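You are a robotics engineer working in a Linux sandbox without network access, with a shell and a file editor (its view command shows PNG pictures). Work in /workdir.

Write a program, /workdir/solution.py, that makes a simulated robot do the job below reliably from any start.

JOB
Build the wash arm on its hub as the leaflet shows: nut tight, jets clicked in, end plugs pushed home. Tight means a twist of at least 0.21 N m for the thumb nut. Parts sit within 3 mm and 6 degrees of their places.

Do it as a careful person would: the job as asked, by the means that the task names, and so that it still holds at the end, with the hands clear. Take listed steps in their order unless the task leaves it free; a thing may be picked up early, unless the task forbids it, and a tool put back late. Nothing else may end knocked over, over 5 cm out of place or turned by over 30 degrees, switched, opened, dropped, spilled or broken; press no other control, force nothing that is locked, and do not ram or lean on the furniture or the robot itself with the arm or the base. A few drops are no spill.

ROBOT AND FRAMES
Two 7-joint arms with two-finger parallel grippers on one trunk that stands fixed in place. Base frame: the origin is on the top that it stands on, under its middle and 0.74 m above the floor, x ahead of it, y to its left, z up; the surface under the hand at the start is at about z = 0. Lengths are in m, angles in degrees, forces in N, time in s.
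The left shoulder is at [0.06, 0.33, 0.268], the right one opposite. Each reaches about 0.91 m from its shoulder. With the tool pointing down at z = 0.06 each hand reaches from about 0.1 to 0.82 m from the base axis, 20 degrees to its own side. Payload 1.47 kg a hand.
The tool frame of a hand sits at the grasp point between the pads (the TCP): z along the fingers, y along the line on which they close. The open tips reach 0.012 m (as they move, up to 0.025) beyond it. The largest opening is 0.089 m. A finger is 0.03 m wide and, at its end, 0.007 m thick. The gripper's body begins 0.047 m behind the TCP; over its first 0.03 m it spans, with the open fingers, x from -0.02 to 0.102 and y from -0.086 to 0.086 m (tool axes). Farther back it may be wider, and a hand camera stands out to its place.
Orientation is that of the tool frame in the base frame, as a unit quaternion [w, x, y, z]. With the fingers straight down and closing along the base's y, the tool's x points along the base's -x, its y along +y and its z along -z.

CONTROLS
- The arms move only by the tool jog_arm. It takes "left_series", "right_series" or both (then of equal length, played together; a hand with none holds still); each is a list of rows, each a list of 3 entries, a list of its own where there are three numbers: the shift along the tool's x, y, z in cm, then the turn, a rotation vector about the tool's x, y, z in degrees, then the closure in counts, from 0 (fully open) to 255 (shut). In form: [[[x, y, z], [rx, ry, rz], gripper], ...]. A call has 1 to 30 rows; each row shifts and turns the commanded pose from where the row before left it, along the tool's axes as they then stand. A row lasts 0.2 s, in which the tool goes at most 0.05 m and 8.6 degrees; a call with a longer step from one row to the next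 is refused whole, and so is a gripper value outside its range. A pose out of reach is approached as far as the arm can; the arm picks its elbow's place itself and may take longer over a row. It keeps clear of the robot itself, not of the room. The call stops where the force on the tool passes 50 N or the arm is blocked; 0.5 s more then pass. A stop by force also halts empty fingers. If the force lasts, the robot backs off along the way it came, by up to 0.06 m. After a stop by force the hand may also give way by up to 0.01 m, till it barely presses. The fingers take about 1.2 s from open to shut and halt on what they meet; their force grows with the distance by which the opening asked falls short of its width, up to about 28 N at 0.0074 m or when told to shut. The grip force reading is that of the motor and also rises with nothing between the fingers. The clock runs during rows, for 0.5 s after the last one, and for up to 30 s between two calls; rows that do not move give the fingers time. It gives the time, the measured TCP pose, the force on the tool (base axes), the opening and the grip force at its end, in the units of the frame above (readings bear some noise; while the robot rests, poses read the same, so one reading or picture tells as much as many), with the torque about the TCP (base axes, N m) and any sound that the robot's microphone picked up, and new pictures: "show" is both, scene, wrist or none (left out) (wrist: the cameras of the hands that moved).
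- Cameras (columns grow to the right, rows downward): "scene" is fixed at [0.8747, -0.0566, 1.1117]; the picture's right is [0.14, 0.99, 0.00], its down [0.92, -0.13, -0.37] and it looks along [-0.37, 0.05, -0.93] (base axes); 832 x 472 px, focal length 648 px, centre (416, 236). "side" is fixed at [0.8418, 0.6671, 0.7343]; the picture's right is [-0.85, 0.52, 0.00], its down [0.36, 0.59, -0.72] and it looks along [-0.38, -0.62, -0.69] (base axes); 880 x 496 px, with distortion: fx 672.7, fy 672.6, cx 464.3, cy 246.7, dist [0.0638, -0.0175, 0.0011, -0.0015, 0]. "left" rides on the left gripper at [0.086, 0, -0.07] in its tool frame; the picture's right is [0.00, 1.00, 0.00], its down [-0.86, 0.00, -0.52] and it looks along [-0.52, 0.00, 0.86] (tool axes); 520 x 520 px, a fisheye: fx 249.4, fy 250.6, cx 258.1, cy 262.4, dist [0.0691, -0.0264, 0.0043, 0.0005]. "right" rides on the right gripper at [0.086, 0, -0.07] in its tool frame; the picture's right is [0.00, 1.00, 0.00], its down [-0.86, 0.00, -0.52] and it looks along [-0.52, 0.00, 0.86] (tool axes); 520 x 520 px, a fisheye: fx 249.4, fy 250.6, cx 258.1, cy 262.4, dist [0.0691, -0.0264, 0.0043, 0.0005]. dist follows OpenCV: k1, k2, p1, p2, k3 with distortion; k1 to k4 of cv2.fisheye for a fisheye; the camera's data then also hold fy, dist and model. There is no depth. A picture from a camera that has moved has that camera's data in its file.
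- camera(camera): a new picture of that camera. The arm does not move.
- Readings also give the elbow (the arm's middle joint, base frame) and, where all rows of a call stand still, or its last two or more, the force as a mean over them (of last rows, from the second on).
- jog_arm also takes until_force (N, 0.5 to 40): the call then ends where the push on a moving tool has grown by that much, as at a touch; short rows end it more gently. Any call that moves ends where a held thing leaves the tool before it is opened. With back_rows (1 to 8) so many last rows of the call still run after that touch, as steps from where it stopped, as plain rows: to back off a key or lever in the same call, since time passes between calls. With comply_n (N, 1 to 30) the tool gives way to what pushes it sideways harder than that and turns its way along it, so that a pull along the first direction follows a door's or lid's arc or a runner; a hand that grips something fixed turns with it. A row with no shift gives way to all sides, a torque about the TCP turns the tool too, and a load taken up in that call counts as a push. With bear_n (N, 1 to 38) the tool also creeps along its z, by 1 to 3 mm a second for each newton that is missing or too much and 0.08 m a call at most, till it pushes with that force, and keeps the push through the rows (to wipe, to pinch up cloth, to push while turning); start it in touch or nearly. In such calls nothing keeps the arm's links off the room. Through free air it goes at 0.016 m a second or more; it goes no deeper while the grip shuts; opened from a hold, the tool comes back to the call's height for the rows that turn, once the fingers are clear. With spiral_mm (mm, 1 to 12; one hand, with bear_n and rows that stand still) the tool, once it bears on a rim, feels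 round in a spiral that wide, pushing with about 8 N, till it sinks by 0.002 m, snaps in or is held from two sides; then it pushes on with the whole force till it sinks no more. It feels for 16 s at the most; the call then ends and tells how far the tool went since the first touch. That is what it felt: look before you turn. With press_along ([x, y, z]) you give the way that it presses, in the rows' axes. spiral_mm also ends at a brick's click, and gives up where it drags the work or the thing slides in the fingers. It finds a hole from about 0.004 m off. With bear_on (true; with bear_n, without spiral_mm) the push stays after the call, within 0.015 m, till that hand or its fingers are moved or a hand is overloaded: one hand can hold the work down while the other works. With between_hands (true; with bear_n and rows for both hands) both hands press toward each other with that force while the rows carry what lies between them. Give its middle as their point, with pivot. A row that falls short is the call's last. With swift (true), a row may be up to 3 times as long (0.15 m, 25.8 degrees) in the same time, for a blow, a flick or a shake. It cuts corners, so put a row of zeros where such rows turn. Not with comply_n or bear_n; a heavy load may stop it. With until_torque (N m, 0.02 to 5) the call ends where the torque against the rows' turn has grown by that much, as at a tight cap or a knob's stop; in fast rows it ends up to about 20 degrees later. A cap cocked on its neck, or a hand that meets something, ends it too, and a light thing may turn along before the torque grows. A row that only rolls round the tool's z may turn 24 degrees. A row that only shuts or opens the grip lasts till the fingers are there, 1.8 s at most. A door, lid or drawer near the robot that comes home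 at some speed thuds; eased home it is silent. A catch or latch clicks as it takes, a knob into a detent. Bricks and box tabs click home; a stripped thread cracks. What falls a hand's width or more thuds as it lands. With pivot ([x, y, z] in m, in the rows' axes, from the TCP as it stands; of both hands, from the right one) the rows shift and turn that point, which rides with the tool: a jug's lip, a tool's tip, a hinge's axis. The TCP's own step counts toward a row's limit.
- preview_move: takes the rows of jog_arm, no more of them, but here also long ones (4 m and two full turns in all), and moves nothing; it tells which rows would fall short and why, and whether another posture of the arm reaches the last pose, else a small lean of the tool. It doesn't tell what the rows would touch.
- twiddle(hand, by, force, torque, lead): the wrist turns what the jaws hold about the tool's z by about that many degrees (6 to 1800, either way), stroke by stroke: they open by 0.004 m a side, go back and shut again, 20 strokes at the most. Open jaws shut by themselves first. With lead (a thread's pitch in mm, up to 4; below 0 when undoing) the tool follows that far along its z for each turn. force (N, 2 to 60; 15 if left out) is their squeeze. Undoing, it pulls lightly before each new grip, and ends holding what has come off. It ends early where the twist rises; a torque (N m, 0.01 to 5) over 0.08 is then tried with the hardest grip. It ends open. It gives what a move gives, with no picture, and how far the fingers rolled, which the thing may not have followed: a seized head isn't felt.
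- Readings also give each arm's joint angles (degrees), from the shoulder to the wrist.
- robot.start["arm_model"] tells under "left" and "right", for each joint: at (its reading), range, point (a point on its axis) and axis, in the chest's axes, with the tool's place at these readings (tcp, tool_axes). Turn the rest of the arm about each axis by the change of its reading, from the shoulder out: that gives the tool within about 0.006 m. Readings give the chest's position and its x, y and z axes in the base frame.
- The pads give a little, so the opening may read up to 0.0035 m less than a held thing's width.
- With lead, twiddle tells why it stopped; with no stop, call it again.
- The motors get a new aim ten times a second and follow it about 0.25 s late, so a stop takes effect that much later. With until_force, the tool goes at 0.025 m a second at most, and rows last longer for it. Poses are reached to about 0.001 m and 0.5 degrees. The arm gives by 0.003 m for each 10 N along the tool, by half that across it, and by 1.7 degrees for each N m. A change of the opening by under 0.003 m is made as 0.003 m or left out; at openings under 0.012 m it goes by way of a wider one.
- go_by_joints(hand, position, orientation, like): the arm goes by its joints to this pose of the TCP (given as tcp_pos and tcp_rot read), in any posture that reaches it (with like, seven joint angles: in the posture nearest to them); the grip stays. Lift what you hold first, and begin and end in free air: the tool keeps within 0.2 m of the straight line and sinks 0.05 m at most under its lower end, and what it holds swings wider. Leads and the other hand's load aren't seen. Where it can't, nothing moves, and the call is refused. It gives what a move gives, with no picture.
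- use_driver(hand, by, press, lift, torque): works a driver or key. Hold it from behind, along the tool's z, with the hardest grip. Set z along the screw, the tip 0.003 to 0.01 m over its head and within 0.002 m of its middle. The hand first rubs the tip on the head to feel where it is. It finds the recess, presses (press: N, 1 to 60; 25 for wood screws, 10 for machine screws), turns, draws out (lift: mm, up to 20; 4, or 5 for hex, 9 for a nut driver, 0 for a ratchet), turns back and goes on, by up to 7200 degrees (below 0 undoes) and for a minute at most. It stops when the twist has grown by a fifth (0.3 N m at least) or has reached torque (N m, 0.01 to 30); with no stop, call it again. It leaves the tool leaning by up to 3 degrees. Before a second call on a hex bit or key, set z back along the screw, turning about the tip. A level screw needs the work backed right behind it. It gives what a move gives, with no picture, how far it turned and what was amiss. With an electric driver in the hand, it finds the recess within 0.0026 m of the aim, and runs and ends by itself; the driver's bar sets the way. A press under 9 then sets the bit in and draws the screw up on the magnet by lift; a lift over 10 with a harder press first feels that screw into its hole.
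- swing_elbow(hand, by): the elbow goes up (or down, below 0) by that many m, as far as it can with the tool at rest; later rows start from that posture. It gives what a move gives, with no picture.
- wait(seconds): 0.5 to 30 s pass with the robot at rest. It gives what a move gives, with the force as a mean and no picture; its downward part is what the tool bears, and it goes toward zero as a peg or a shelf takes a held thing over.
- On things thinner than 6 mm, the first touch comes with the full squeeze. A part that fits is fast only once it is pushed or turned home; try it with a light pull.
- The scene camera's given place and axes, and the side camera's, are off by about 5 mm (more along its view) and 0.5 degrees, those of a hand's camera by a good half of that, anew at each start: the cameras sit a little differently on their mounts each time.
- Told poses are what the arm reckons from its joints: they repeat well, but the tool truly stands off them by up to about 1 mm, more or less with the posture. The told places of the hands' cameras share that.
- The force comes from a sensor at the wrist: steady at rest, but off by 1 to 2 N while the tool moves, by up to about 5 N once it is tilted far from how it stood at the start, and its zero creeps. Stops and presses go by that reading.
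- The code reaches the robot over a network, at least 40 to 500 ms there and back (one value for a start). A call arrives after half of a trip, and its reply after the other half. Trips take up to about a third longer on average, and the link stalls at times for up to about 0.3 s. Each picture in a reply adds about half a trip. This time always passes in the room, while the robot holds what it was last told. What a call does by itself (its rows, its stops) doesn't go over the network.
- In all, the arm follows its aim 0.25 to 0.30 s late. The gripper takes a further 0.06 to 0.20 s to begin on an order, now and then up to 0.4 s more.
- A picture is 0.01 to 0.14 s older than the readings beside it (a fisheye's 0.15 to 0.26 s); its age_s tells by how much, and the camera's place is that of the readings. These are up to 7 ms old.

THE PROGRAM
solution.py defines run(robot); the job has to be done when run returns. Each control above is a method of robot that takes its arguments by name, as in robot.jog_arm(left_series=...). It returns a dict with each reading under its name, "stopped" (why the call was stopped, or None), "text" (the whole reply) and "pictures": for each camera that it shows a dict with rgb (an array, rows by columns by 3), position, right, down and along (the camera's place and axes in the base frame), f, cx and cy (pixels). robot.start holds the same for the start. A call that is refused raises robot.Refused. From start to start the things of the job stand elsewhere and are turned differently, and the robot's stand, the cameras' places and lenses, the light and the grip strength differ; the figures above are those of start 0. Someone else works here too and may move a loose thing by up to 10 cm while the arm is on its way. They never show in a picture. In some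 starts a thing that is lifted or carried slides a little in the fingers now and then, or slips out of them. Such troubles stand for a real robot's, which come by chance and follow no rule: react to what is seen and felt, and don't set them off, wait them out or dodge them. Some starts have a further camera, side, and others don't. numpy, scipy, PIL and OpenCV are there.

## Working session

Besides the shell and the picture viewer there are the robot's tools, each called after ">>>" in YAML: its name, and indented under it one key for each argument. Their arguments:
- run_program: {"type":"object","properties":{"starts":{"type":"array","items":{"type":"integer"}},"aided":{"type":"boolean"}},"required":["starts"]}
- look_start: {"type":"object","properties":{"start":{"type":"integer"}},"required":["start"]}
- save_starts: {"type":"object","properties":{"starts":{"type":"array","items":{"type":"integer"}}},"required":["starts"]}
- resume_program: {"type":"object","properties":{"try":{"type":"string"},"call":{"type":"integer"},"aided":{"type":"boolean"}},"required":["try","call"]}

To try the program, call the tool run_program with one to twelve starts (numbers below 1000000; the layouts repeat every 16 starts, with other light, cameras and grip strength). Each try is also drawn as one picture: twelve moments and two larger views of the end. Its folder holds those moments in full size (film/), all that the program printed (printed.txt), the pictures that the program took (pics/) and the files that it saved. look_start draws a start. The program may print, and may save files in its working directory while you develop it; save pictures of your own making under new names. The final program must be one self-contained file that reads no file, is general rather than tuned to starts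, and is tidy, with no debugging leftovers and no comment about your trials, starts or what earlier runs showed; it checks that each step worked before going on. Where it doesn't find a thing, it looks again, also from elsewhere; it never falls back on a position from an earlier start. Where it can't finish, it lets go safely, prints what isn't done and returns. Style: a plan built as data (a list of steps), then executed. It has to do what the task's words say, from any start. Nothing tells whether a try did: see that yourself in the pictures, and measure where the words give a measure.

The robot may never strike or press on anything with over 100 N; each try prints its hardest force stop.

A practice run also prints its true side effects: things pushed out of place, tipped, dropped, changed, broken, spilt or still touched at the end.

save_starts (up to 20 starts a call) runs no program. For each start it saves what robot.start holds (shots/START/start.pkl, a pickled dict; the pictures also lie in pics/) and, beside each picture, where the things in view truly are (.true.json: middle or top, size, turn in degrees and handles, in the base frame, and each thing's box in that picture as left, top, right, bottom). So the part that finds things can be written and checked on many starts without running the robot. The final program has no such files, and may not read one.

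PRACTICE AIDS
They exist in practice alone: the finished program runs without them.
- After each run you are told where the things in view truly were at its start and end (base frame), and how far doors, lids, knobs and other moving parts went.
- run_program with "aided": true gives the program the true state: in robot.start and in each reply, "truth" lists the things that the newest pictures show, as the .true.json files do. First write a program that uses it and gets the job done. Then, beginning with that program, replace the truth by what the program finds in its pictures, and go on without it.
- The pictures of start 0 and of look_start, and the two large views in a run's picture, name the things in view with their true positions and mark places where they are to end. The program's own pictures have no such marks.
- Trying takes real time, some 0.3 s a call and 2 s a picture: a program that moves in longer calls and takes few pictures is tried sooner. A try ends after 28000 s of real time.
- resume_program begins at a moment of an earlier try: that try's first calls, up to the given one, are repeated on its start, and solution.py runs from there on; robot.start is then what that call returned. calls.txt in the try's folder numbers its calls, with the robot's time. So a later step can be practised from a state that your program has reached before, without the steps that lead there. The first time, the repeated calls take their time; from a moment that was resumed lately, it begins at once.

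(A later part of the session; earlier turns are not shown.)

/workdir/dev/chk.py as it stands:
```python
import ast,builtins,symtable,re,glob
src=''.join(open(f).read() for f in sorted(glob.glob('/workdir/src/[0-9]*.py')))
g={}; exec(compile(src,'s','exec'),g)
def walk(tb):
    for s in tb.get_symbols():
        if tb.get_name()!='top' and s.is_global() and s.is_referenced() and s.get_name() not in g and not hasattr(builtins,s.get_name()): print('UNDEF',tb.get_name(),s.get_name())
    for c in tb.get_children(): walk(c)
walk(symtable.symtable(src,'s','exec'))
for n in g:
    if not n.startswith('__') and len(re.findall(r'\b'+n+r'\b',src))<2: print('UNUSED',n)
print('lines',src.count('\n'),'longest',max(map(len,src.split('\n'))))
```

>>> run_program:
  starts: [1205,83,87,1211,1206,93]
  aided: true

```text
start 1205: the program ran to its end; ended at 805 s after 249 calls; force stops 0; side effects: none; picture: runs/040_start1205/film.png
truly, at the start (base frame, m): wash arm hub middle [0.451, -0.071, 0.047], turned 14.0 degrees; bearing ring middle [0.46, 0.175, 0.023], turned 90.0 degrees; wash arm middle [0.595, -0.41, 0.026], turned -137.0 degrees; end plug middle [0.407, 0.147, 0.029], turned 6.0 degrees; end plug middle [0.401, 0.284, 0.028], turned 69.0 degrees; brass spacer middle [0.46, 0.23, 0.022], turned 90.0 degrees; blue jet middle [0.565, 0.28, 0.021], turned 131.0 degrees; blue jet middle [0.54, 0.127, 0.008], turned 59.0 degrees; red jet middle [0.671, 0.143, 0.008], turned 5.0 degrees; blue jet middle [0.515, 0.28, 0.021], turned 90.0 degrees; blue jet middle [0.613, 0.281, 0.008], turned 144.0 degrees; red jet middle [0.606, 0.194, 0.008], turned 71.0 degrees; thumb nut middle [0.46, 0.285, 0.027], turned 90.0 degrees; green drying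 board middle [0.48, 0.23, 0.013], turned 90.0 degrees; blue saucer middle [0.38, 0.5, 0.018], turned 90.0 degrees; glass holder middle [0.26, 0.497, 0.035], turned 90.0 degrees
truly, at the end (base frame, m): wash arm hub middle [0.451, -0.071, 0.047], turned 14.0 degrees; bearing ring middle [0.451, -0.071, 0.035], turned 96.0 degrees; wash arm middle [0.451, -0.071, 0.055], turned -40.0 degrees; end plug middle [0.388, 0.164, 0.028], turned -5.0 degrees; end plug middle [0.417, 0.357, 0.011], turned 106.0 degrees; brass spacer middle [0.461, 0.231, 0.022], turned 89.0 degrees; blue jet middle [0.565, 0.282, 0.021], turned 131.0 degrees; blue jet middle [0.54, 0.127, 0.008], turned 59.0 degrees; red jet middle [0.671, 0.143, 0.008], turned 5.0 degrees; blue jet middle [0.515, 0.281, 0.021], turned 90.0 degrees; blue jet middle [0.613, 0.281, 0.008], turned 144.0 degrees; red jet middle [0.606, 0.194, 0.008], turned 71.0 degrees; thumb nut middle [0.46, 0.286, 0.027], turned 90.0 degrees; wash arm leaflet middle [0.205, -0.008, 0.133], turned 90.0 degrees; green drying board middle [0.48, 0.231, 0.013], turned 90.0 degrees; yellow drying board middle [0.51, -0.404, 0.008], turned 75.0 degrees

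start 83: the program ran to its end; ended at 533 s after 181 calls; force stops 0; side effects: none; picture: runs/040_start83/film.png
truly, at the start (base frame, m): wash arm hub middle [0.442, -0.501, 0.047], turned 78.0 degrees; bearing ring middle [0.416, -0.3, 0.023], turned -156.0 degrees; wash arm middle [0.485, -0.86, 0.025], turned 80.0 degrees; end plug middle [0.35, -0.255, 0.029], turned -90.0 degrees; end plug middle [0.35, -0.185, 0.029], turned 90.0 degrees; brass spacer middle [0.471, -0.312, 0.015], turned -76.0 degrees; blue jet middle [0.515, -0.22, 0.021], turned 90.0 degrees; blue jet middle [0.465, -0.22, 0.021], turned 90.0 degrees; red jet middle [0.557, -0.294, 0.011], turned -77.0 degrees; blue jet middle [0.559, -0.15, 0.008], turned 66.0 degrees; blue jet middle [0.515, -0.17, 0.021], turned 90.0 degrees; red jet middle [0.528, -0.319, 0.008], turned -76.0 degrees; thumb nut middle [0.37, -0.122, 0.013], turned 73.0 degrees; blue saucer middle [0.33, 0.05, 0.018], turned 90.0 degrees; green drying board middle [0.43, -0.22, 0.013], turned 90.0 degrees; glass holder middle [0.21, 0.047, 0.035], turned 90.0 degrees
truly, at the end (base frame, m): wash arm hub middle [0.442, -0.501, 0.047], turned 78.0 degrees; bearing ring middle [0.442, -0.501, 0.035], turned -154.0 degrees; wash arm middle [0.442, -0.502, 0.055], turned 0.0 degrees; end plug middle [0.35, -0.256, 0.029], turned -90.0 degrees; end plug middle [0.35, -0.187, 0.028], turned 90.0 degrees; brass spacer middle [0.47, -0.312, 0.015], turned -72.0 degrees; blue jet middle [0.515, -0.221, 0.021], turned 90.0 degrees; blue jet middle [0.465, -0.221, 0.021], turned 90.0 degrees; red jet middle [0.557, -0.294, 0.011], turned -77.0 degrees; blue jet middle [0.559, -0.15, 0.008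], turned 66.0 degrees; blue jet middle [0.515, -0.171, 0.021], turned 90.0 degrees; red jet middle [0.528, -0.319, 0.008], turned -76.0 degrees; thumb nut middle [0.369, -0.123, 0.013], turned 71.0 degrees; wash arm leaflet middle [0.097, -0.661, 0.133], turned 77.0 degrees; yellow drying board middle [0.456, -0.818, 0.008], turned 91.0 degrees; green drying board middle [0.43, -0.221, 0.013], turned 90.0 degrees

start 87: the program ran to its end; ended at 746 s after 232 calls; force stops 0; side effects: arm tube was dropped, not set down; picture: runs/040_start87/film.png
truly, at the start (base frame, m): wash arm hub middle [0.462, 0.073, 0.047], turned -141.0 degrees; bearing ring middle [0.46, 0.275, 0.023], turned 90.0 degrees; wash arm middle [0.406, -0.283, 0.026], turned 116.0 degrees; end plug middle [0.4, 0.295, 0.029], turned -90.0 degrees; end plug middle [0.4, 0.365, 0.029], turned 90.0 degrees; brass spacer middle [0.603, 0.359, 0.014], turned 141.0 degrees; blue jet middle [0.511, 0.229, 0.008], turned 143.0 degrees; blue jet middle [0.515, 0.33, 0.021], turned 90.0 degrees; red jet middle [0.563, 0.236, 0.008], turned -4.0 degrees; blue jet middle [0.368, 0.427, 0.008], turned 73.0 degrees; blue jet middle [0.612, 0.425, 0.008], turned 6.0 degrees; red jet middle [0.515, 0.28, 0.021], turned 90.0 degrees; thumb nut middle [0.481, 0.458, 0.009], turned -131.0 degrees; green drying board middle [0.48, 0.33, 0.013], turned 90.0 degrees; yellow drying board middle [0.476, -0.269, 0.008], turned 99.0 degrees
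truly, at the end (base frame, m): wash arm hub middle [0.462, 0.073, 0.047], turned -141.0 degrees; bearing ring middle [0.462, 0.073, 0.035], turned 90.0 degrees; wash arm middle [0.462, 0.073, 0.055], turned 160.0 degrees; end plug middle [0.4, 0.295, 0.029], turned -90.0 degrees; end plug middle [0.4, 0.365, 0.029], turned 90.0 degrees; brass spacer middle [0.603, 0.359, 0.014], turned 142.0 degrees; blue jet middle [0.511, 0.229, 0.008], turned 143.0 degrees; blue jet middle [0.515, 0.33, 0.021], turned 90.0 degrees; red jet middle [0.563, 0.236, 0.008], turned -4.0 degrees; blue jet middle [0.368, 0.427, 0.008], turned 73.0 degrees; blue jet middle [0.612, 0.425, 0.008], turned 6.0 degrees; red jet middle [0.515, 0.28, 0.021], turned 90.0 degrees; thumb nut middle [0.481, 0.458, 0.009], turned -131.0 degrees; yellow drying board middle [0.476, -0.269, 0.008], turned 99.0 degrees; wash arm leaflet middle [0.159, 0.016, 0.133], turned 89.0 degrees; green drying board middle [0.48, 0.33, 0.013], turned 90.0 degrees

start 1211: the program ran to its end; ended at 709 s after 270 calls; force stops 0; side effects: none; picture: runs/040_start1211/film.png
truly, at the start (base frame, m): wash arm hub middle [0.433, -0.567, 0.047], turned 88.0 degrees; bearing ring middle [0.4, -0.285, 0.023], turned 105.0 degrees; wash arm middle [0.455, -0.861, 0.026], turned 96.0 degrees; end plug middle [0.353, -0.345, 0.02], turned -52.0 degrees; end plug middle [0.302, -0.227, 0.029], turned -126.0 degrees; brass spacer middle [0.386, -0.232, 0.022], turned 105.0 degrees; blue jet middle [0.56, -0.247, 0.008], turned 98.0 degrees; blue jet middle [0.44, -0.218, 0.021], turned 105.0 degrees; red jet middle [0.56, -0.287, 0.008], turned 79.0 degrees; blue jet middle [0.427, -0.17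, 0.021], turned 105.0 degrees; blue jet middle [0.452, -0.114, 0.008], turned 90.0 degrees; red jet middle [0.452, -0.267, 0.021], turned 105.0 degrees; thumb nut middle [0.373, -0.179, 0.027], turned 105.0 degrees; blue saucer middle [0.33, 0.05, 0.018], turned 90.0 degrees; wash arm leaflet middle [0.095, -0.614, 0.133], turned 94.0 degrees; glass holder middle [0.21, 0.047, 0.035], turned 90.0 degrees
truly, at the end (base frame, m): wash arm hub middle [0.427, -0.56, 0.047], turned 89.0 degrees; bearing ring middle [0.427, -0.56, 0.035], turned 106.0 degrees; wash arm middle [0.427, -0.56, 0.055], turned -160.0 degrees; end plug middle [0.353, -0.345, 0.02], turned -52.0 degrees; end plug middle [0.302, -0.227, 0.029], turned -126.0 degrees; brass spacer middle [0.387, -0.232, 0.022], turned 105.0 degrees; blue jet middle [0.56, -0.247, 0.008], turned 98.0 degrees; blue jet middle [0.44, -0.218, 0.021], turned 105.0 degrees; red jet middle [0.56, -0.287, 0.008], turned 79.0 degrees; blue jet middle [0.427, -0.17, 0.021], turned 105.0 degrees; blue jet middle [0.452, -0.114, 0.008], turned 90.0 degrees; red jet middle [0.452, -0.267, 0.021], turned 105.0 degrees; thumb nut middle [0.373, -0.179, 0.027], turned 105.0 degrees; yellow drying board middle [0.44, -0.822, 0.008], turned 80.0 degrees; wash arm leaflet middle [0.095, -0.614, 0.133], turned 94.0 degrees; green drying board middle [0.406, -0.227, 0.013], turned 105.0 degrees

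start 1206: the program ran to its end; ended at 650 s after 215 calls; force stops 0; side effects: none; picture: runs/040_start1206/film.png
truly, at the start (base frame, m): wash arm hub middle [0.454, -0.007, 0.047], turned 95.0 degrees; bearing ring middle [0.444, 0.258, 0.023], turned 100.0 degrees; wash arm middle [0.457, -0.294, 0.026], turned -116.0 degrees; end plug middle [0.386, 0.238, 0.029], turned -59.0 degrees; end plug middle [0.355, 0.385, 0.029], turned -25.0 degrees; brass spacer middle [0.374, 0.311, 0.022], turned -143.0 degrees; blue jet middle [0.538, 0.331, 0.021], turned 100.0 degrees; blue jet middle [0.489, 0.322, 0.021], turned 100.0 degrees; red jet middle [0.547, 0.281, 0.021], turned 100.0 degrees; blue jet middle [0.48, 0.371, 0.021], turned 100.0 degrees; blue jet middle [0.53, 0.38, 0.021], turned 100.0 degrees; red jet middle [0.498, 0.273, 0.021], turned 100.0 degrees; thumb nut middle [0.529, 0.428, 0.012], turned -8.0 degrees; yellow drying board middle [0.481, -0.263, 0.008], turned 75.0 degrees; green drying board middle [0.455, 0.316, 0.013], turned 100.0 degrees; wash arm leaflet middle [0.165, 0.018, 0.133], turned 90.0 degrees
truly, at the end (base frame, m): wash arm hub middle [0.454, -0.007, 0.047], turned 95.0 degrees; bearing ring middle [0.455, -0.007, 0.035], turned 99.0 degrees; wash arm middle [0.454, -0.007, 0.055], turned 0.0 degrees; end plug middle [0.386, 0.238, 0.029], turned -59.0 degrees; end plug middle [0.355, 0.385, 0.029], turned -25.0 degrees; brass spacer middle [0.374, 0.311, 0.022], turned -143.0 degrees; blue jet middle [0.538, 0.331, 0.021], turned 100.0 degrees; blue jet middle [0.489, 0.322, 0.021], turned 100.0 degrees; red jet middle [0.547, 0.281, 0.021], turned 100.0 degrees; blue jet middle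 [0.48, 0.371, 0.021], turned 100.0 degrees; blue jet middle [0.53, 0.38, 0.021], turned 100.0 degrees; red jet middle [0.498, 0.273, 0.021], turned 100.0 degrees; thumb nut middle [0.529, 0.428, 0.012], turned -8.0 degrees; wash arm leaflet middle [0.143, 0.016, 0.133], turned 89.0 degrees; yellow drying board middle [0.481, -0.264, 0.008], turned 75.0 degrees; green drying board middle [0.455, 0.316, 0.013], turned 100.0 degrees

start 93: the program ran to its end; ended at 1202 s after 448 calls; force stops 0; side effects: none; picture: runs/040_start93/film.png
truly, at the start (base frame, m): wash arm hub middle [0.419, -0.58, 0.047], turned -123.0 degrees; bearing ring middle [0.525, -0.227, 0.023], turned 176.0 degrees; wash arm middle [0.418, -0.865, 0.025], turned 36.0 degrees; end plug middle [0.35, -0.255, 0.029], turned -90.0 degrees; end plug middle [0.35, -0.185, 0.029], turned 90.0 degrees; brass spacer middle [0.41, -0.22, 0.022], turned 90.0 degrees; blue jet middle [0.506, -0.316, 0.008], turned -148.0 degrees; blue jet middle [0.368, -0.319, 0.008], turned 159.0 degrees; red jet middle [0.515, -0.27, 0.021], turned 90.0 degrees; blue jet middle [0.465, -0.17, 0.021], turned 90.0 degrees; blue jet middle [0.515, -0.17, 0.021], turned 90.0 degrees; red jet middle [0.465, -0.27, 0.021], turned 90.0 degrees; thumb nut middle [0.41, -0.165, 0.027], turned 90.0 degrees; blue saucer middle [0.33, 0.05, 0.018], turned 90.0 degrees; glass holder middle [0.21, 0.047, 0.035], turned 90.0 degrees; white serving board middle [0.235, 0.05, 0.005], turned 90.0 degrees
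truly, at the end (base frame, m): wash arm hub middle [0.418, -0.58, 0.047], turned -123.0 degrees; bearing ring middle [0.418, -0.58, 0.035], turned 175.0 degrees; wash arm middle [0.418, -0.581, 0.055], turned 40.0 degrees; end plug middle [0.35, -0.255, 0.029], turned -90.0 degrees; end plug middle [0.35, -0.185, 0.029], turned 90.0 degrees; brass spacer middle [0.41, -0.22, 0.022], turned 90.0 degrees; blue jet middle [0.506, -0.316, 0.008], turned -148.0 degrees; blue jet middle [0.368, -0.319, 0.008], turned 159.0 degrees; red jet middle [0.515, -0.27, 0.021], turned 90.0 degrees; blue jet middle [0.465, -0.17, 0.021], turned 90.0 degrees; blue jet middle [0.515, -0.17, 0.021], turned 90.0 degrees; red jet middle [0.465, -0.27, 0.021], turned 90.0 degrees; thumb nut middle [0.41, -0.165, 0.027], turned 90.0 degrees; yellow drying board middle [0.435, -0.824, 0.008], turned 92.0 degrees; wash arm leaflet middle [0.105, -0.634, 0.133], turned 99.0 degrees
```

```bash
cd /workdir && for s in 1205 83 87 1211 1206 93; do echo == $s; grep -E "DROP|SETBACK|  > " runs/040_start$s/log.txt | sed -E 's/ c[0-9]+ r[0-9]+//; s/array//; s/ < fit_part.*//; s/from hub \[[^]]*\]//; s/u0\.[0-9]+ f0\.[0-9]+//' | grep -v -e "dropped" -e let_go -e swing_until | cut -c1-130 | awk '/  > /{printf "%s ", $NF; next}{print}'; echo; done
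```

```text
== 1205
[64 194s] DROP   []
seek pass_over [100 291s] DROP   (([ -2. ,  93.3, 182. ]), 94, 94.0, [0.011, 0.353])
seek pass_over [154 463s] DROP   (([76. , 76.3, 21. ]), 90, -46.0, [-0.006, 0.048])
find_work seek regrip lay_down 
== 83
[66 190s] DROP   (([  -4.3, -239.9,   19. ]), 3, 71.0, [-0.005, 0.043])
seek [83 232s] DROP   (([34.7, 98.1, 20. ]), 175, 148.0, [-0.005, 0.046])
seek pass_over [102 290s] SETBACK the arm slipped out of the fingers < call < jog < move < pass_over < fetch
find_work [139 420s] DROP   (([-40.5, 118.8,  21. ]), 90, 12.0, [-0.006, 0.048])
seek regrip lay_down 
== 87
[57 177s] DROP   []
seek pass_over [98 285s] DROP   (([ 48.9, 101.3,  21. ]), 174, 152.0, [-0.006, 0.048])
seek pass_over [135 389s] DROP   []
find_work seek [188 626s] SETBACK the arm slipped out of the fingers < call < jog < leave < take < fetch
seek pass_over 
== 1211
[60 172s] DROP   (([-32.5, -39.1,  29. ]), 0, 138.0, [0.013, 0.045])
seek regrip lay_down [95 257s] DROP   (([100.5, -63.1,  16. ]), 180, 69.0, [0.0, 0.032])
seek pass_over lay_down [158 427s] DROP   (([-146.5,  471.9,   17. ]), 177, 32.0, [-0.005, 0.039])
find_work [188 545s] SETBACK no hand can get there < start_on < approach < take < fetch
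pass_over 
== 1206
[60 170s] DROP   (([  79.6, -122.8,   21. ]), 89, -151.0, [-0.006, 0.048])
seek regrip lay_down pass_over [120 331s] DROP   (([ 40.6,  32.2, 183. ]), 90, 129.0, [0.013, 0.353])
seek regrip lay_down [165 452s] DROP   (([ 11.6, 155.2,  16. ]), 0, 13.0, [0.0, 0.032])
find_work 
== 93
[70 187s] DROP   (([ -16.9, -112.1,   21. ]), 90, -5.0, [-0.006, 0.048])
seek regrip lay_down pass_over lay_down [142 397s] SETBACK no hand can get there < start_on < approach < take < fetch
regrip lay_down [172 461s] DROP   []
find_work [201 572s] SETBACK no hand can get there < start_on < approach < take < fetch
pass_over lay_down regrip lay_down [250 692s] SETBACK no hand can get there < start_on < lay_down < regrip < fetch
lay_down regrip [279 760s] SETBACK things do not stay where they were seen < approach < take < regrip < fetch
find_work regrip [324 909s] SETBACK things do not stay where they were seen < approach < take < regrip < fetch
regrip lay_down [365 1007s] DROP   (([103.7, -31.7,  16. ]), 180, 88.0, [0.0, 0.032])
seek pass_over lay_down 
```

```bash
cd /workdir && f(){ awk -F'[][ ]' -v a=$2 -v b=$3 '$2>=a && $2<=b' runs/040_start$1/log.txt | sed -E 's/ c[0-9]+ r[0-9]+//; s/ q\[.*//; s/ < fit_part.*//; s/ +/ /g' | grep -v -e "hub hub" -e "mount" | cut -c1-140; echo; }; f 83 90 104; f 87 176 200;  f 93 128 172 | grep -v "\* "; cat dev/t_leaf.py | head -20
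```

```text
[90 251s] part arm [ 478. -402.2 19.8] t175 h-32.3 s0.63 ERR[ 1. 0.8 -0.2] (t175 y148.0)
[90 251s] route right [ 478. -404.7 47.9] z[ 0. 0.1 -1. ] cam-32 w42 o56 cost1.7
[93 264s] part arm [ 478. -402.2 19.8] t175 h-32.3 s0.63 ERR[ 1. 0.8 -0.2] (t175 y148.0)
[94 267s] part arm [ 477.2 -402.2 19.3] t175 h-32.3 s0.69 ERR[ 0.2 0.8 -0.7] (t175 y148.0)
[96 279s] feel 4 short 0.8 F[ 0.5 -0.3 -0.2]
[98 283s] took w42.0 (plan 41.7) load [-0.2 0. 28.3] ax[ -0.5 0.1 100. ]
[98 283s] > pass_over
[98 283s] route right [450. -48. 300.] z[ 0. 1. -0.] cam119 w42 o56 cost1.3
[101 289s] * go_by_joints None heard: thud
[102 290s] * jog_arm stopped in row 1 (right hand): the held thing left the tool; the comma 
[102 290s] SETBACK the arm slipped out of the fingers < call < jog < move < pass_over < fetch
[102 290s] > let_go
[103 292s] STEP fit the wash arm

[177 580s] route left [377.3 -47.8 170.9] z[ 0. -0. -1.] cam0 w75 o89 cost0.1
[180 593s] part arm [408.2 -46.4 15.8] t176 h-42.1 s0.65 ERR[-101.8 -220.4 -5.2] (t174 y152.0)
[180 593s] route left [409.7 -45. 43.9] z[-0.1 -0.1 -1. ] cam-42 w42 o56 cost2.1
[183 607s] part arm [408.2 -46.4 15.8] t176 h-42.1 s0.65 ERR[-101.8 -220.4 -5.2] (t174 y152.0)
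[184 610s] part arm [409. -46. 15.] t178 h-42.0 s0.51 ERR[-101. -220. -6.] (t174 y152.0)
[186 622s] feel 4 short 0.6 F[ 0. -0.2 0.9]
[188 626s] * jog_arm stopped in row 6 (left hand): the held thing left the tool; the comman 
[188 626s] SETBACK the arm slipped out of the fingers < call < jog < leave < take < fetch
[188 626s] > let_go
[189 627s] STEP fit the wash arm
[189 627s] > seek
[189 627s] route left [378.2 -46.8 200. ] z[ 0. -0. -1.] cam0 w75 o89 cost0.2
[193 636s] route left [385.5 -38. 170.9] z[ 0. -0. -1.] cam0 w75 o89 cost0.1
[196 648s] part arm [415.7 -37.6 15.6] t179 h-42.9 s0.58 ERR[ -94.3 -211.6 -5.4] (t174 y152.0)
[196 648s] route left [415.4 -38.1 43.9] z[ 0. 0. -1.] cam-43 w42 o56 cost1.8
[199 662s] part arm [415.7 -37.6 15.6] t179 h-42.9 s0.58 ERR[ -94.3 -211.6 -5.4] (t174 y152.0)
[200 665s] part arm [415.7 -37.9 15.1] t180 h-42.8 s0.60 ERR[ -94.3 -211.9 -5.9] (t174 y152.0)

[130 355s] feel 3 short 2.8 F[ 0.3 0.2 -0.1]
[134 362s] part arm [ 449.6 -101.8 16. ] t7 h0.1 s0.69 ERR[-1.4 -1.8 -0. ] (t0 y0.0)
[134 362s] route right [449.7 -99.6 33.3] z[-0. -0.1 -1. ] cam0 w42 o46 cost2.1
[142 397s] part arm [ 450.3 -102.9 14.8] t17 h0.4 s0.67 ERR[-0.7 -2.9 -1.2] (t0 y0.0)
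[142 397s] SETBACK no hand can get there < start_on < approach < take < fetch
[142 397s] > let_go
[142 397s] STEP fit the wash arm
[142 397s] route right [ 420.3 -102.9 170.9] z[ 0. -0. -1.] cam0 w75 o89 cost0.1
[146 405s] part arm [ 450.4 -100.8 15.3] t4 h0.4 s0.74 ERR[-0.6 -0.8 -0.7] (t0 y0.0)
[146 405s] > regrip
[146 405s] route right [450.4 -99.3 39.3] z[-0. -0.1 -1. ] cam0 w42 o56 cost3.1
[149 412s] part arm [ 450.4 -102.8 14.9] t13 h0.2 s0.75 ERR[-0.6 -2.8 -1.1] (t0 y0.0)
[150 415s] part arm [ 450.3 -100.9 16. ] t5 h0.5 s0.67 ERR[-0.7 -0.9 0. ] (t0 y0.0)
[152 420s] feel 4 short 0.5 F[0. 0. 0.4]
[154 425s] took w42.4 (plan 41.7) load [-0. 0. 24.4] ax[ 0.3 -0.6 -100. ]
[154 425s] > lay_down
[154 425s] route right [ 450.4 -380.8 41.6] z[ 0. -0. -1.] cam0 w42 o56 cost0.3
[157 432s] feel 3 short 3.4 F[ 0. 0.3 -2. ]
[161 438s] part arm [ 450.4 -381.8 16. ] t7 h-0.3 s0.70 ERR[-0.6 -0.8 -0. ] (t0 y0.0)
[161 438s] route right [ 450.4 -379.8 33.2] z[-0. -0.1 -1. ] cam-0 w42 o56 cost1.0
[163 445s] part arm [ 450. -380. 15.3] t4 h-0.2 s0.79 ERR[-1. 1. -0.7] (t0 y0.0)
[164 448s] part arm [ 450.1 -380.1 15.8] t4 h-0.3 s0.78 ERR[-0.9 0.9 -0.2] (t0 y0.0)
[166 453s] feel 4 short 0.9 F[-0.1 0.4 0.7]
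[168 457s] took w42.0 (plan 41.7) load [-0.9 0. 18.7] ax[ 0. 0.7 -100. ]
[172 461s] DROP u0.21 f0.42 from hub [ 1.5 67.2 150.5] []
[172 461s] SETBACK dropped < seat_part
[172 461s] > let_go
[172 461s] STEP fit the wash arm

exec(open('/workdir/dev/data.py').read())
import re
for d in sorted(sum((glob.glob('/workdir/runs/'+g) for g in sys.argv[1:]),[])):
    D=pickle.load(open(d+'/looks.pkl','rb'))['looks']; s=int(d.split('start')[1])%16
    K={h:Linkage(start(s),h) for h in('left','right')}
    leaf=[Thing(*t) for l in D for t in l['state']['things'] if t[0]=='leaflet'][0]
    T=[(l['call'],t['centre'][:2],t['yaw']) for l in D for t in l['truth'] if 'leaflet' in t['name']]
    ch=[T[0]]+[b for a,b in zip(T,T[1:]) if a[1:]!=b[1:]]
    G=[]
    for m in re.finditer(r'\[(\d+) .*route (\w+) .*q\[(.*)\]',open(d+'/log.txt').read()):
        q=np.radians([list(map(float,m[3].split()))]); k=K[m[2]]
        g=(leaf.distance(np.concatenate([k.shoulder_balls(q),k.balls(q)[:,:1]],1))[0]-.06)/MM
        G.append((round(g.min()),int(g.argmin()),int(m[1]),m[2][0],m[3].split()[:3]))
    print(d[-11:],np.round(leaf.place,3),f'{heading(leaf.pose[:3,0]):.0f}',ch[:5]); print('    ',*[f'{g[0]}/b{g[1]}@{g[2]}{g[3]}({",".join(g[4])})' for g in sorted(G)[:4]])
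```

```bash
cd /workdir && ls && python3 dev/chk.py; wc -l src/*.py; ls snap
```

```text
dev
pics
runs
shots
snap
solution.py
src
start0
tmp
lines 2398 longest 144
   124 src/10_geometry.py
   182 src/20_shapes.py
   187 src/30_camera.py
   282 src/40_finding.py
    87 src/50_kinematics.py
   217 src/60_hand.py
   105 src/70_bench.py
   448 src/75_planning.py
   375 src/80_looking.py
   326 src/85_skills.py
    65 src/90_plan.py
  2398 total
027
028
030
036
037
038
040
solution_028_plain.py
solution_036_plain.py
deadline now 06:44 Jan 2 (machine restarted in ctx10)
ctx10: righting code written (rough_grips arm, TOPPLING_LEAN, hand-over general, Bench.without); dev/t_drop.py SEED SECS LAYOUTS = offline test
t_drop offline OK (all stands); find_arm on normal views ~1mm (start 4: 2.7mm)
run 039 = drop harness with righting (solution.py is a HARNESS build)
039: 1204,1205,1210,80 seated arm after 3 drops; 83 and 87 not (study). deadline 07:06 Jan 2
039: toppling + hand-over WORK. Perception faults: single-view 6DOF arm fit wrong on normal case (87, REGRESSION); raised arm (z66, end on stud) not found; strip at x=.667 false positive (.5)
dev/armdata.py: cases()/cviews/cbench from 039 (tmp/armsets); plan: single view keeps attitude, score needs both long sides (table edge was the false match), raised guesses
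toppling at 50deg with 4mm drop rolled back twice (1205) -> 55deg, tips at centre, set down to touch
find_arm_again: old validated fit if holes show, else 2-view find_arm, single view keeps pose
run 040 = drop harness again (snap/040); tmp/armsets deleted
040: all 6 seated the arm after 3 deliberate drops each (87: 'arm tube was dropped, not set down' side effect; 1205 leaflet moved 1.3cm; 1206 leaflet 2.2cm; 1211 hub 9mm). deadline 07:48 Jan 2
```

```bash
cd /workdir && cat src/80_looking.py
```

```text
# ---------------------------------------------------------------- getting about

def drawn_back(hand):
    """Where a hand gets to when it is drawn straight back to the start of its route."""
    back = unit(hand.route.back)
    return moved(hand.aim, max(0, (origin(hand.route.hover) - origin(hand.aim)) @ back) * back)


def leave(hand):
    """Draws a hand back along its route and lifts it to travelling height."""
    clear = drawn_back(hand) if hand.route else hand.aim
    hand.route = None
    rise = rise_needed(clear, hand.opening, hand.load)
    poses = between(hand.aim, clear, 0.012, 8) * int(apart(hand.aim, clear)[0] > MM)
    poses += between(clear, moved(clear, rise * Z), 0.025, 8) * int(rise > 3 * MM)
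    if poses:
        hand.jog(poses)


def go(bench, hand, posture):
    leave(hand)
    if np.abs(posture - hand.posture).max() > 0.1:
        for waypoint in plan_joint_path(bench, hand, posture):
            hand.go_by_joints(waypoint)


def make_way(bench, hand):
    """Parks a hand; if it is hemmed in, the other one goes first."""
    try:
        go(bench, hand, PARKED)
    except Refusal:
        go(bench, bench.other(hand), PARKED)
        go(bench, hand, PARKED)


def park(bench):
    for hand in bench.hands:
        make_way(bench, hand)


def start_on(bench, route):
    """Brings a hand to the lookout of a route; the other hand makes way unless it is at work."""
    if not route:
        raise Setback("no hand can get there")
    hand, other = route.hand, bench.other(route.hand)
    if not other.route:
        make_way(bench, other)
    leave(hand)
    if not hand.load:
        hand.open_to(route.opening)
    bench.failed_routes.append(route)
    go(bench, hand, route.posture)
    hand.route = bench.failed_routes.pop()
    return hand


def approach(bench, plan, refresh):
    """Brings a hand to the hover pose of a planned route, looking and planning anew on the way."""
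    route = plan()
    for _ in range(4):
        hand, views = start_on(bench, route), []
        for stage in ("lookout", "hover"):
            views.append(hand.look(getattr(route, stage)))
            refresh(hand, views)
            route = plan()
            if not hand.route.resembles(route):
                break
            hand.route = route
        else:
            if not hand.load:
                hand.open_to(route.opening)
            hand.settle(route.hover)
            return hand
        leave(hand)
    raise Setback("things do not stay where they were seen")


# ---------------------------------------------------------------- keeping track of things

# The height of each large thing's origin, and the middles of the strips of the table where it may stand.
LARGE_THINGS = {"leaflet": (0.136, (0.2,)), "tray": (0, (0.25,)), "board": (0, (0.35, 0.6)), "rest": (0, (0.35, 0.6)),
                "hub": (0, (0.35, 0.6)), "arm": (0.025, (0.35, 0.6))}
GOOD_FIT, FAIR_FIT, LEAST_FIT = 0.5, 0.46, 0.3
FAINTNESS = 0.22  # What a ground of its own colour may take from the score of a part.


def look_round(hand):
    """Views from high over the table, with the camera on three sides; they also calibrate its mount."""
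    yaw = -22 * np.sign(hand.linkage.shoulder[1])
    place = level(hand.linkage.shoulder) + 0.38 * toward(yaw) + 0.38 * Z
    hand.open_to(FULL_OPENING)
    views, pictures = [], []
    for roll in (-60, 0, 60):
        postures = hand.linkage.postures(downward(place, yaw + roll))
        hand.go_by_joints(postures[hand.linkage.strain(postures).argmin()])
        views.append(hand.look(hand.aim))
        pictures.append(hand.picture)
    mount = calibrate_mount(pictures)[0]
    for view in views:
        view.pose = view.pose @ inverse(hand.mount) @ mount
    hand.mount, hand.overviews = mount, views
    hand.go_by_joints(PARKED)
    return views


def get_ready(bench):
    for hand in sorted(bench.hands, key=lambda hand: hand.pose[1, 3] * hand.linkage.shoulder[1]):
        if hand.pose[2, 3] < 0.34:
            hand.move(moved(hand.aim, (0.34 - hand.pose[2, 3]) * Z))
        look_round(hand)


def search_table(kind, views):
    """The best match for a large thing anywhere on the table."""
    height, strips = LARGE_THINGS[kind]
    matches = []
    for y, x in product(sorted(np.arange(-0.875, 0.7, 0.25), key=abs), strips):
        matches.append(search(kind, np.array((x, y, height)), 0.13, views))
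        if is_sure(matches[-1], 0.45):
            break
    return best(matches)


def fixed_view(bench, camera):
    return [View(bench.hands[0].call("camera", bench.hands[0].aim, camera=camera)["pictures"][camera])]


def find_large_things(bench):
    """Finds the large things with one camera after another, now and then beginning with another one.

    Gives what looks most like the bare hub, if anything does.
    """
    sources = [partial(fixed_view, bench, "scene")] + [partial(look_round, hand) for hand in reversed(bench.hands)]
    sources += [partial(fixed_view, bench, "side")] * ("side" in bench.robot.start["pictures"])
    first = bench.surveys % 3 == 0
    kinds = [kind for kind in LARGE_THINGS if kind not in ("hub", "arm") or ARM not in bench.short]
    found = {kind: Thing(kind, np.eye(4)) for kind in kinds}
    for take_views in sources[first:] + sources[:first]:
        views = take_views()
        for kind in kinds:
            if not is_sure(found[kind]):
                found[kind] = best([found[kind], search_table(kind, views)])
        if all(map(is_sure, found.values())):
            break
    found = {kind: thing for kind, thing in found.items() if is_sure(thing) or kind not in ("hub", "arm", "board")}
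    if "board" not in found or not (bench.hub or "hub" in found):
        raise Lost("the cameras do not show both the hub and the board")
    leaflet = search("leaflet", found["leaflet"].place, 0.05, [view for hand in bench.hands for view in hand.overviews])
    if is_sure(leaflet, 0.25):
        found["leaflet"] = leaflet
    bench.things = [thing for thing in found.values() if thing.kind != "hub"]
    return found.get("hub")


def find_work(bench, likeness):
    """Finds the hub with all that is on it, by a close look at each place where it may stand."""
    work, scene = bench.work(), fixed_view(bench, "scene")
    squares = [work.place + (x, y, 0) for x, y in product((-0.1, 0.1), repeat=2)]
    whole = best(search(work.kind, square, 0.11, scene, shape=work.shape) for square in squares)
    foot = best(search("hub", square, 0.11, scene) for square in squares)
    found = replace(work, score=LEAST_FIT)
    for guess in filter(None, (whole, work, foot, likeness)):
        if found.score < GOOD_FIT:
            place_hub(bench, guess)
            views = views_of(bench, guess.place, 0.2)
            place_hub(bench, fit_work(bench, views[:1]))
            found = best([found, fit_work(bench, views)])
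    place_hub(bench, found)
    if found.score <= LEAST_FIT:
        raise Lost("no camera shows the hub")


def views_of(bench, place, height=0.11):
    """Two views of a place on the table from a hand over it, from higher up if need be; none if it is out of reach."""
    for rise in (0, 0.06, 0.12):
        tools = [downward(level(place) - 0.03 * toward(yaw) + (height + rise) * Z, yaw) for yaw in range(0, 360, 45)]
        ways = [free_way(bench.obstacles(), tool, 0.03 * Z, FULL_OPENING - 14 * MM) for tool in tools]
        if route := cheapest(reach(bench, hand, ways) for hand in bench.hands):
            hand = start_on(bench, route)
            views = [hand.look(route.lookout), hand.look(route.hover)]
            leave(hand)
            return views
    return []


def hide_work(bench, views):
    for view in views:
        view.mask(hull for part in bench.assembly()[1:] for hull in part.hulls())


def add_parts(bench, centre, half_size, views, margin=0.0):
    hide_work(bench, views)
    if views:
        bench.things += find_parts(bench.missing(), centre, half_size, views, bench.things + [bench.hub], margin)


def refit(board, views):
    found = fit(board, views, LEVEL_SLACK, reaches=WIDE_REACHES)
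    if found.score > GOOD_FIT:
        board.pose = found.pose


def survey(bench):
    """Finds anew all that lies on the table."""
    park(bench)
    bench.surveys += 1
    hub = find_large_things(bench)
    if bench.hub:
        find_work(bench, hub)
    else:
        bench.hub = hub.at(flat(hub.place))
    if bench.missing():
        board = bench.known("board")[0]
        views = [view for x in (-0.06, 0.06) for view in views_of(bench, apply(board.pose, x * X))]
        board.pose = search("board", board.place, 0.1, views).pose
        refit(board, views)
        add_parts(bench, board.place, 0.24, views)


def seek(bench, kind):
    """Looks for a part farther and farther from where one was last seen, and for a fainter and fainter one."""
    board = bench.known("rest" if kind == "arm" else "board")[0]
    near = level(bench.last_seen.get(kind, board.place))
    across = sorted((board.place[1], bench.hub.place[1]))
    places = [np.array((x, y, 0)) for x in (0.3, 0.45, 0.6) for y in np.arange(across[0] - 0.3, across[1] + 0.3, 0.18)]
    places = [near] + sorted(places, key=lambda place: length(place - near))
    for margin, place in [*product((0, -FAINTNESS / 2), places[:4]), *product((0, -FAINTNESS), places)]:
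        if kind == "arm":
            bench.things += filter(None, [find_arm(bench, place, views_of(bench, place, 0.2), margin)])
        else:
            add_parts(bench, place, 0.15, views_of(bench, place, 0.13), margin)
        if bench.known(kind):
            return bench.known(kind)
    raise Setback(f"no {kind} is to be seen")


def find_again(bench, part, views):
    """A small part as the views show it, also if it has been moved some way; else None.

    One view alone tells little of how a part is turned, so it is only asked whether the part is still there.
    """
    found = rated(part, charts_of(part, 5 * MM, views), SHIFT_SLACK, bench.supports())
    if len(views) > 1 or not is_sure(found):
        found = best([replace(found, score=found.score + 0.05 * is_sure(found)), search(part.kind, part.place, 0.012, views, bench.supports())])
    known = [thing for thing in bench.things if thing is not part] + bench.assembly()
    for stale in range(len(views)):
        if not is_sure(found):
            found = best([found] + find_parts({part.kind: 1}, part.place, 0.13, views[stale:], known))
    return found if is_sure(found, -FAINTNESS) else None


def find_arm(bench, near, views, margin):
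    """The wash arm near a place or on the hub's shaft, whichever way up it lies and whatever props it; else None."""
    def is_possible(arm):
        solid = [TABLE] + bench.known("leaflet", "tray", "board")
        return any(view.sees(arm.place) for view in views) and clearance([arm], solid) > -0.012

    def likeliest(guesses):
        return sorted(filter(is_possible, (fit_arm(guess, views) for guess in guesses)), key=lambda found: -found.score)[:3]

    def variants(arm):
        yield from (arm.pose @ shift(slide) for slide in (0, -0.025, 0.025))
        for rise, side in product((0.02, 0.045), (1, -1)):
            yield moved(arm.pose, rise * unit(views[-1].eye - arm.place)) @ turn(Y, side * np.degrees(rise / 0.17))

    guesses = [guess for roll in (0, 90) for guess in arm_guesses(level(near) + 0.022 * Z, 0.18, roll, views, 14)]
    guesses += [guess for height in (0.055, 0.08) for guess in arm_guesses(bench.hub.place + height * Z, 0.01, 0, views, 3)]
    fits = likeliest(arm.at(pose) for arm in likeliest(bench.known("arm") * bool(views) + guesses) for pose in variants(arm))
    return next((found for found in likeliest(fits) if found.score > FAIR_FIT + margin / 2), None)


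def find_arm_again(bench, arm, views):
    """The wash arm as the views show it; else None. One view alone cannot tell how it lies unless its holes show."""
    guesses = [arm, search("arm", arm.place, 0.11, views)]
    found = best(fit(guess, views, [5 * MM, 5 * MM, MM] + [0.05] * 3, reaches=WIDE_REACHES) for guess in guesses)
    if found.score > GOOD_FIT and sign_of_holes(found.pose, views) > 0.15:
        return found
    return find_arm(bench, arm.place, views, -FAINTNESS) if len(views) > 1 else arm


def sight_part(bench, part, views):
    """Updates where a loose part lies, and the boards beside it."""
    bench.last_seen[part.kind] = part.place
    hide_work(bench, views)
    for board in bench.known("board") + [thing for thing in bench.known("tray", "rest") if thing.distance(part.place) < 0.05]:
        refit(board, views)
    found = (find_arm_again if part.kind == "arm" else find_again)(bench, part, views)
    if not found:
        bench.things.remove(part)
        raise Setback(f"the {part.kind} is not where it was")
    part.pose, part.score = found.pose, found.score


def fit_work(bench, views):
    """The hub with all that is on it, as the views show it; a single view also shows if it was moved far."""
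    work = bench.work()
    places, poses = [work.place], [work.pose]
    if len(views) == 1:
        places += [search("hub", work.place + (x, y, 0), 0.06, views).place for x, y in product((-0.055, 0.055), repeat=2)]
        poses += [search("arm", bench.seated(ARM).place, 0.11, views).pose] if ARM in bench.short else []
    near, *others = (fit(work.at(frame(pose, place)), views, LEVEL_SLACK, reaches=WIDE_REACHES) for pose, place in product(poses, places))
    near.score += 0.03
    return best([near] + [found for found in others if views[0].sees(found.place + grid(0.06, 0.03)).mean() > 0.3])


def sight_hub(bench, views):
    """Updates the hub's place and the turn of the wash arm on it."""
    found = fit_work(bench, views)
    if found.score < LEAST_FIT and len(views) > 1:
        found = fit_work(bench, views[-1:])
    if found.score < LEAST_FIT:
        raise Lost("the hub is not where it was")
    place_hub(bench, found)


def place_hub(bench, found):
    yaw = heading(bench.hub.pose[:3, 0])
    swing = wrap(heading(found.pose[:3, 0]) - yaw, 180) * (found.kind != "hub")
    bench.hub = bench.hub.at(flat(level(found.place), yaw + swing))


def sight_seat(bench, seat, view):
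    """Sharpens the hub's place by the edges near the mouth of a seat."""
    mouth = apply(bench.hub.pose @ seat.pose, (seat.mouth + SHAPES[seat.kind].points[:, 2].min()) * Z)
    place_hub(bench, fit(bench.work(), [view], LEVEL_SLACK, weigh=lambda points: 1 / (1 + (length(points - mouth) / 0.04) ** 2)))


def sight_load(hand, felt=False):
    """Updates how the held part sits in the fingers.

    One camera cannot tell the distance of a small part, so that is taken to have moved either
    across its axis or, unless its end has just been felt, along it.
    """
    view, load = View(hand.picture, hand.mount), hand.load
    fingers = gripper(np.eye(4), hand.opening)[:1]
    if load.kind == "arm":
        guesses = [load.at(turned(turned(load.pose, Y, lean), Z, yaw)) for lean, yaw in product((0, -6, 6), (0, -4, 4))]
        hand.load = best(fit(guess, [view], [3 * MM, 0.3 * MM, 3 * MM, FIXED, 0.1, 0.1], fingers, WIDE_REACHES) for guess in guesses)
        return
    along = X if abs(load.pose[0, 2]) > 0.7 else Z
    fits = []
    for way, distances, doubt in ((X + Z - along, (0, -3, 3), 0.0), (along, () if felt else (-6, -3, 3, 6), 0.04)):
        for distance, lean in product(distances, (0, -10, 10)):
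            guess = load.at(turned(moved(load.pose, distance * MM * way), Y, lean))
            fits.append(fit(guess, [view], [*(2 * MM * way + 0.1 * MM * Y + FIXED), FIXED, 0.02, FIXED], fingers))
            step = hand.pose[:3, :3] @ (fits[-1].place - load.place)
            fits[-1].score -= doubt + 30 * length(step) + 25 * min(step[2], 0) + 0.006 * apart(fits[-1].pose, load.pose)[1]
    hand.load = best(fits)


def sits_in(bench, seat, views):
    """Whether the views show a part in its seat; of a plug they also tell how far it stands out."""
    part, home = bench.seated(seat), bench.hub.pose @ seat.pose
    guesses = [part.at(home @ shift(z=short)) for short in np.arange(0, seat.mouth, 3 * MM)] if seat in PLUG_SEATS else [part]
    fits = []
    for chart, guess in product(charts_of(part, 5 * MM + seat.mouth * (seat in PLUG_SEATS), views), guesses):
        found = rated(guess, [chart], [MM, MM, 0.3 * MM] + [0.01] * 3, bench.assembly(seat))
        fits += [found] * int(found.score > 0.7 * LEAST_SCORE[part.kind] and apart(found.pose, guess.pose)[0] < 3.5 * MM)
    if fits and seat in PLUG_SEATS:
        short = apply(inverse(home), best(fits).place)[2]
        bench.short[seat] = short if short > seat.loose else min(bench.short[seat], seat.loose)
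    return bool(fits)


def confirm(bench, seat, views):
    """Makes sure that a part sits in its seat, with a second look if the first leaves a doubt."""
    if not sits_in(bench, seat, views):
        views = views_of(bench, bench.seated(seat).place, 0.13)
        sight_hub(bench, views)
        if not sits_in(bench, seat, views):
            bench.last_seen[seat.kind] = bench.seated(seat).place
            del bench.short[seat]
            raise Setback(f"the {seat.name} does not sit in its place")
```

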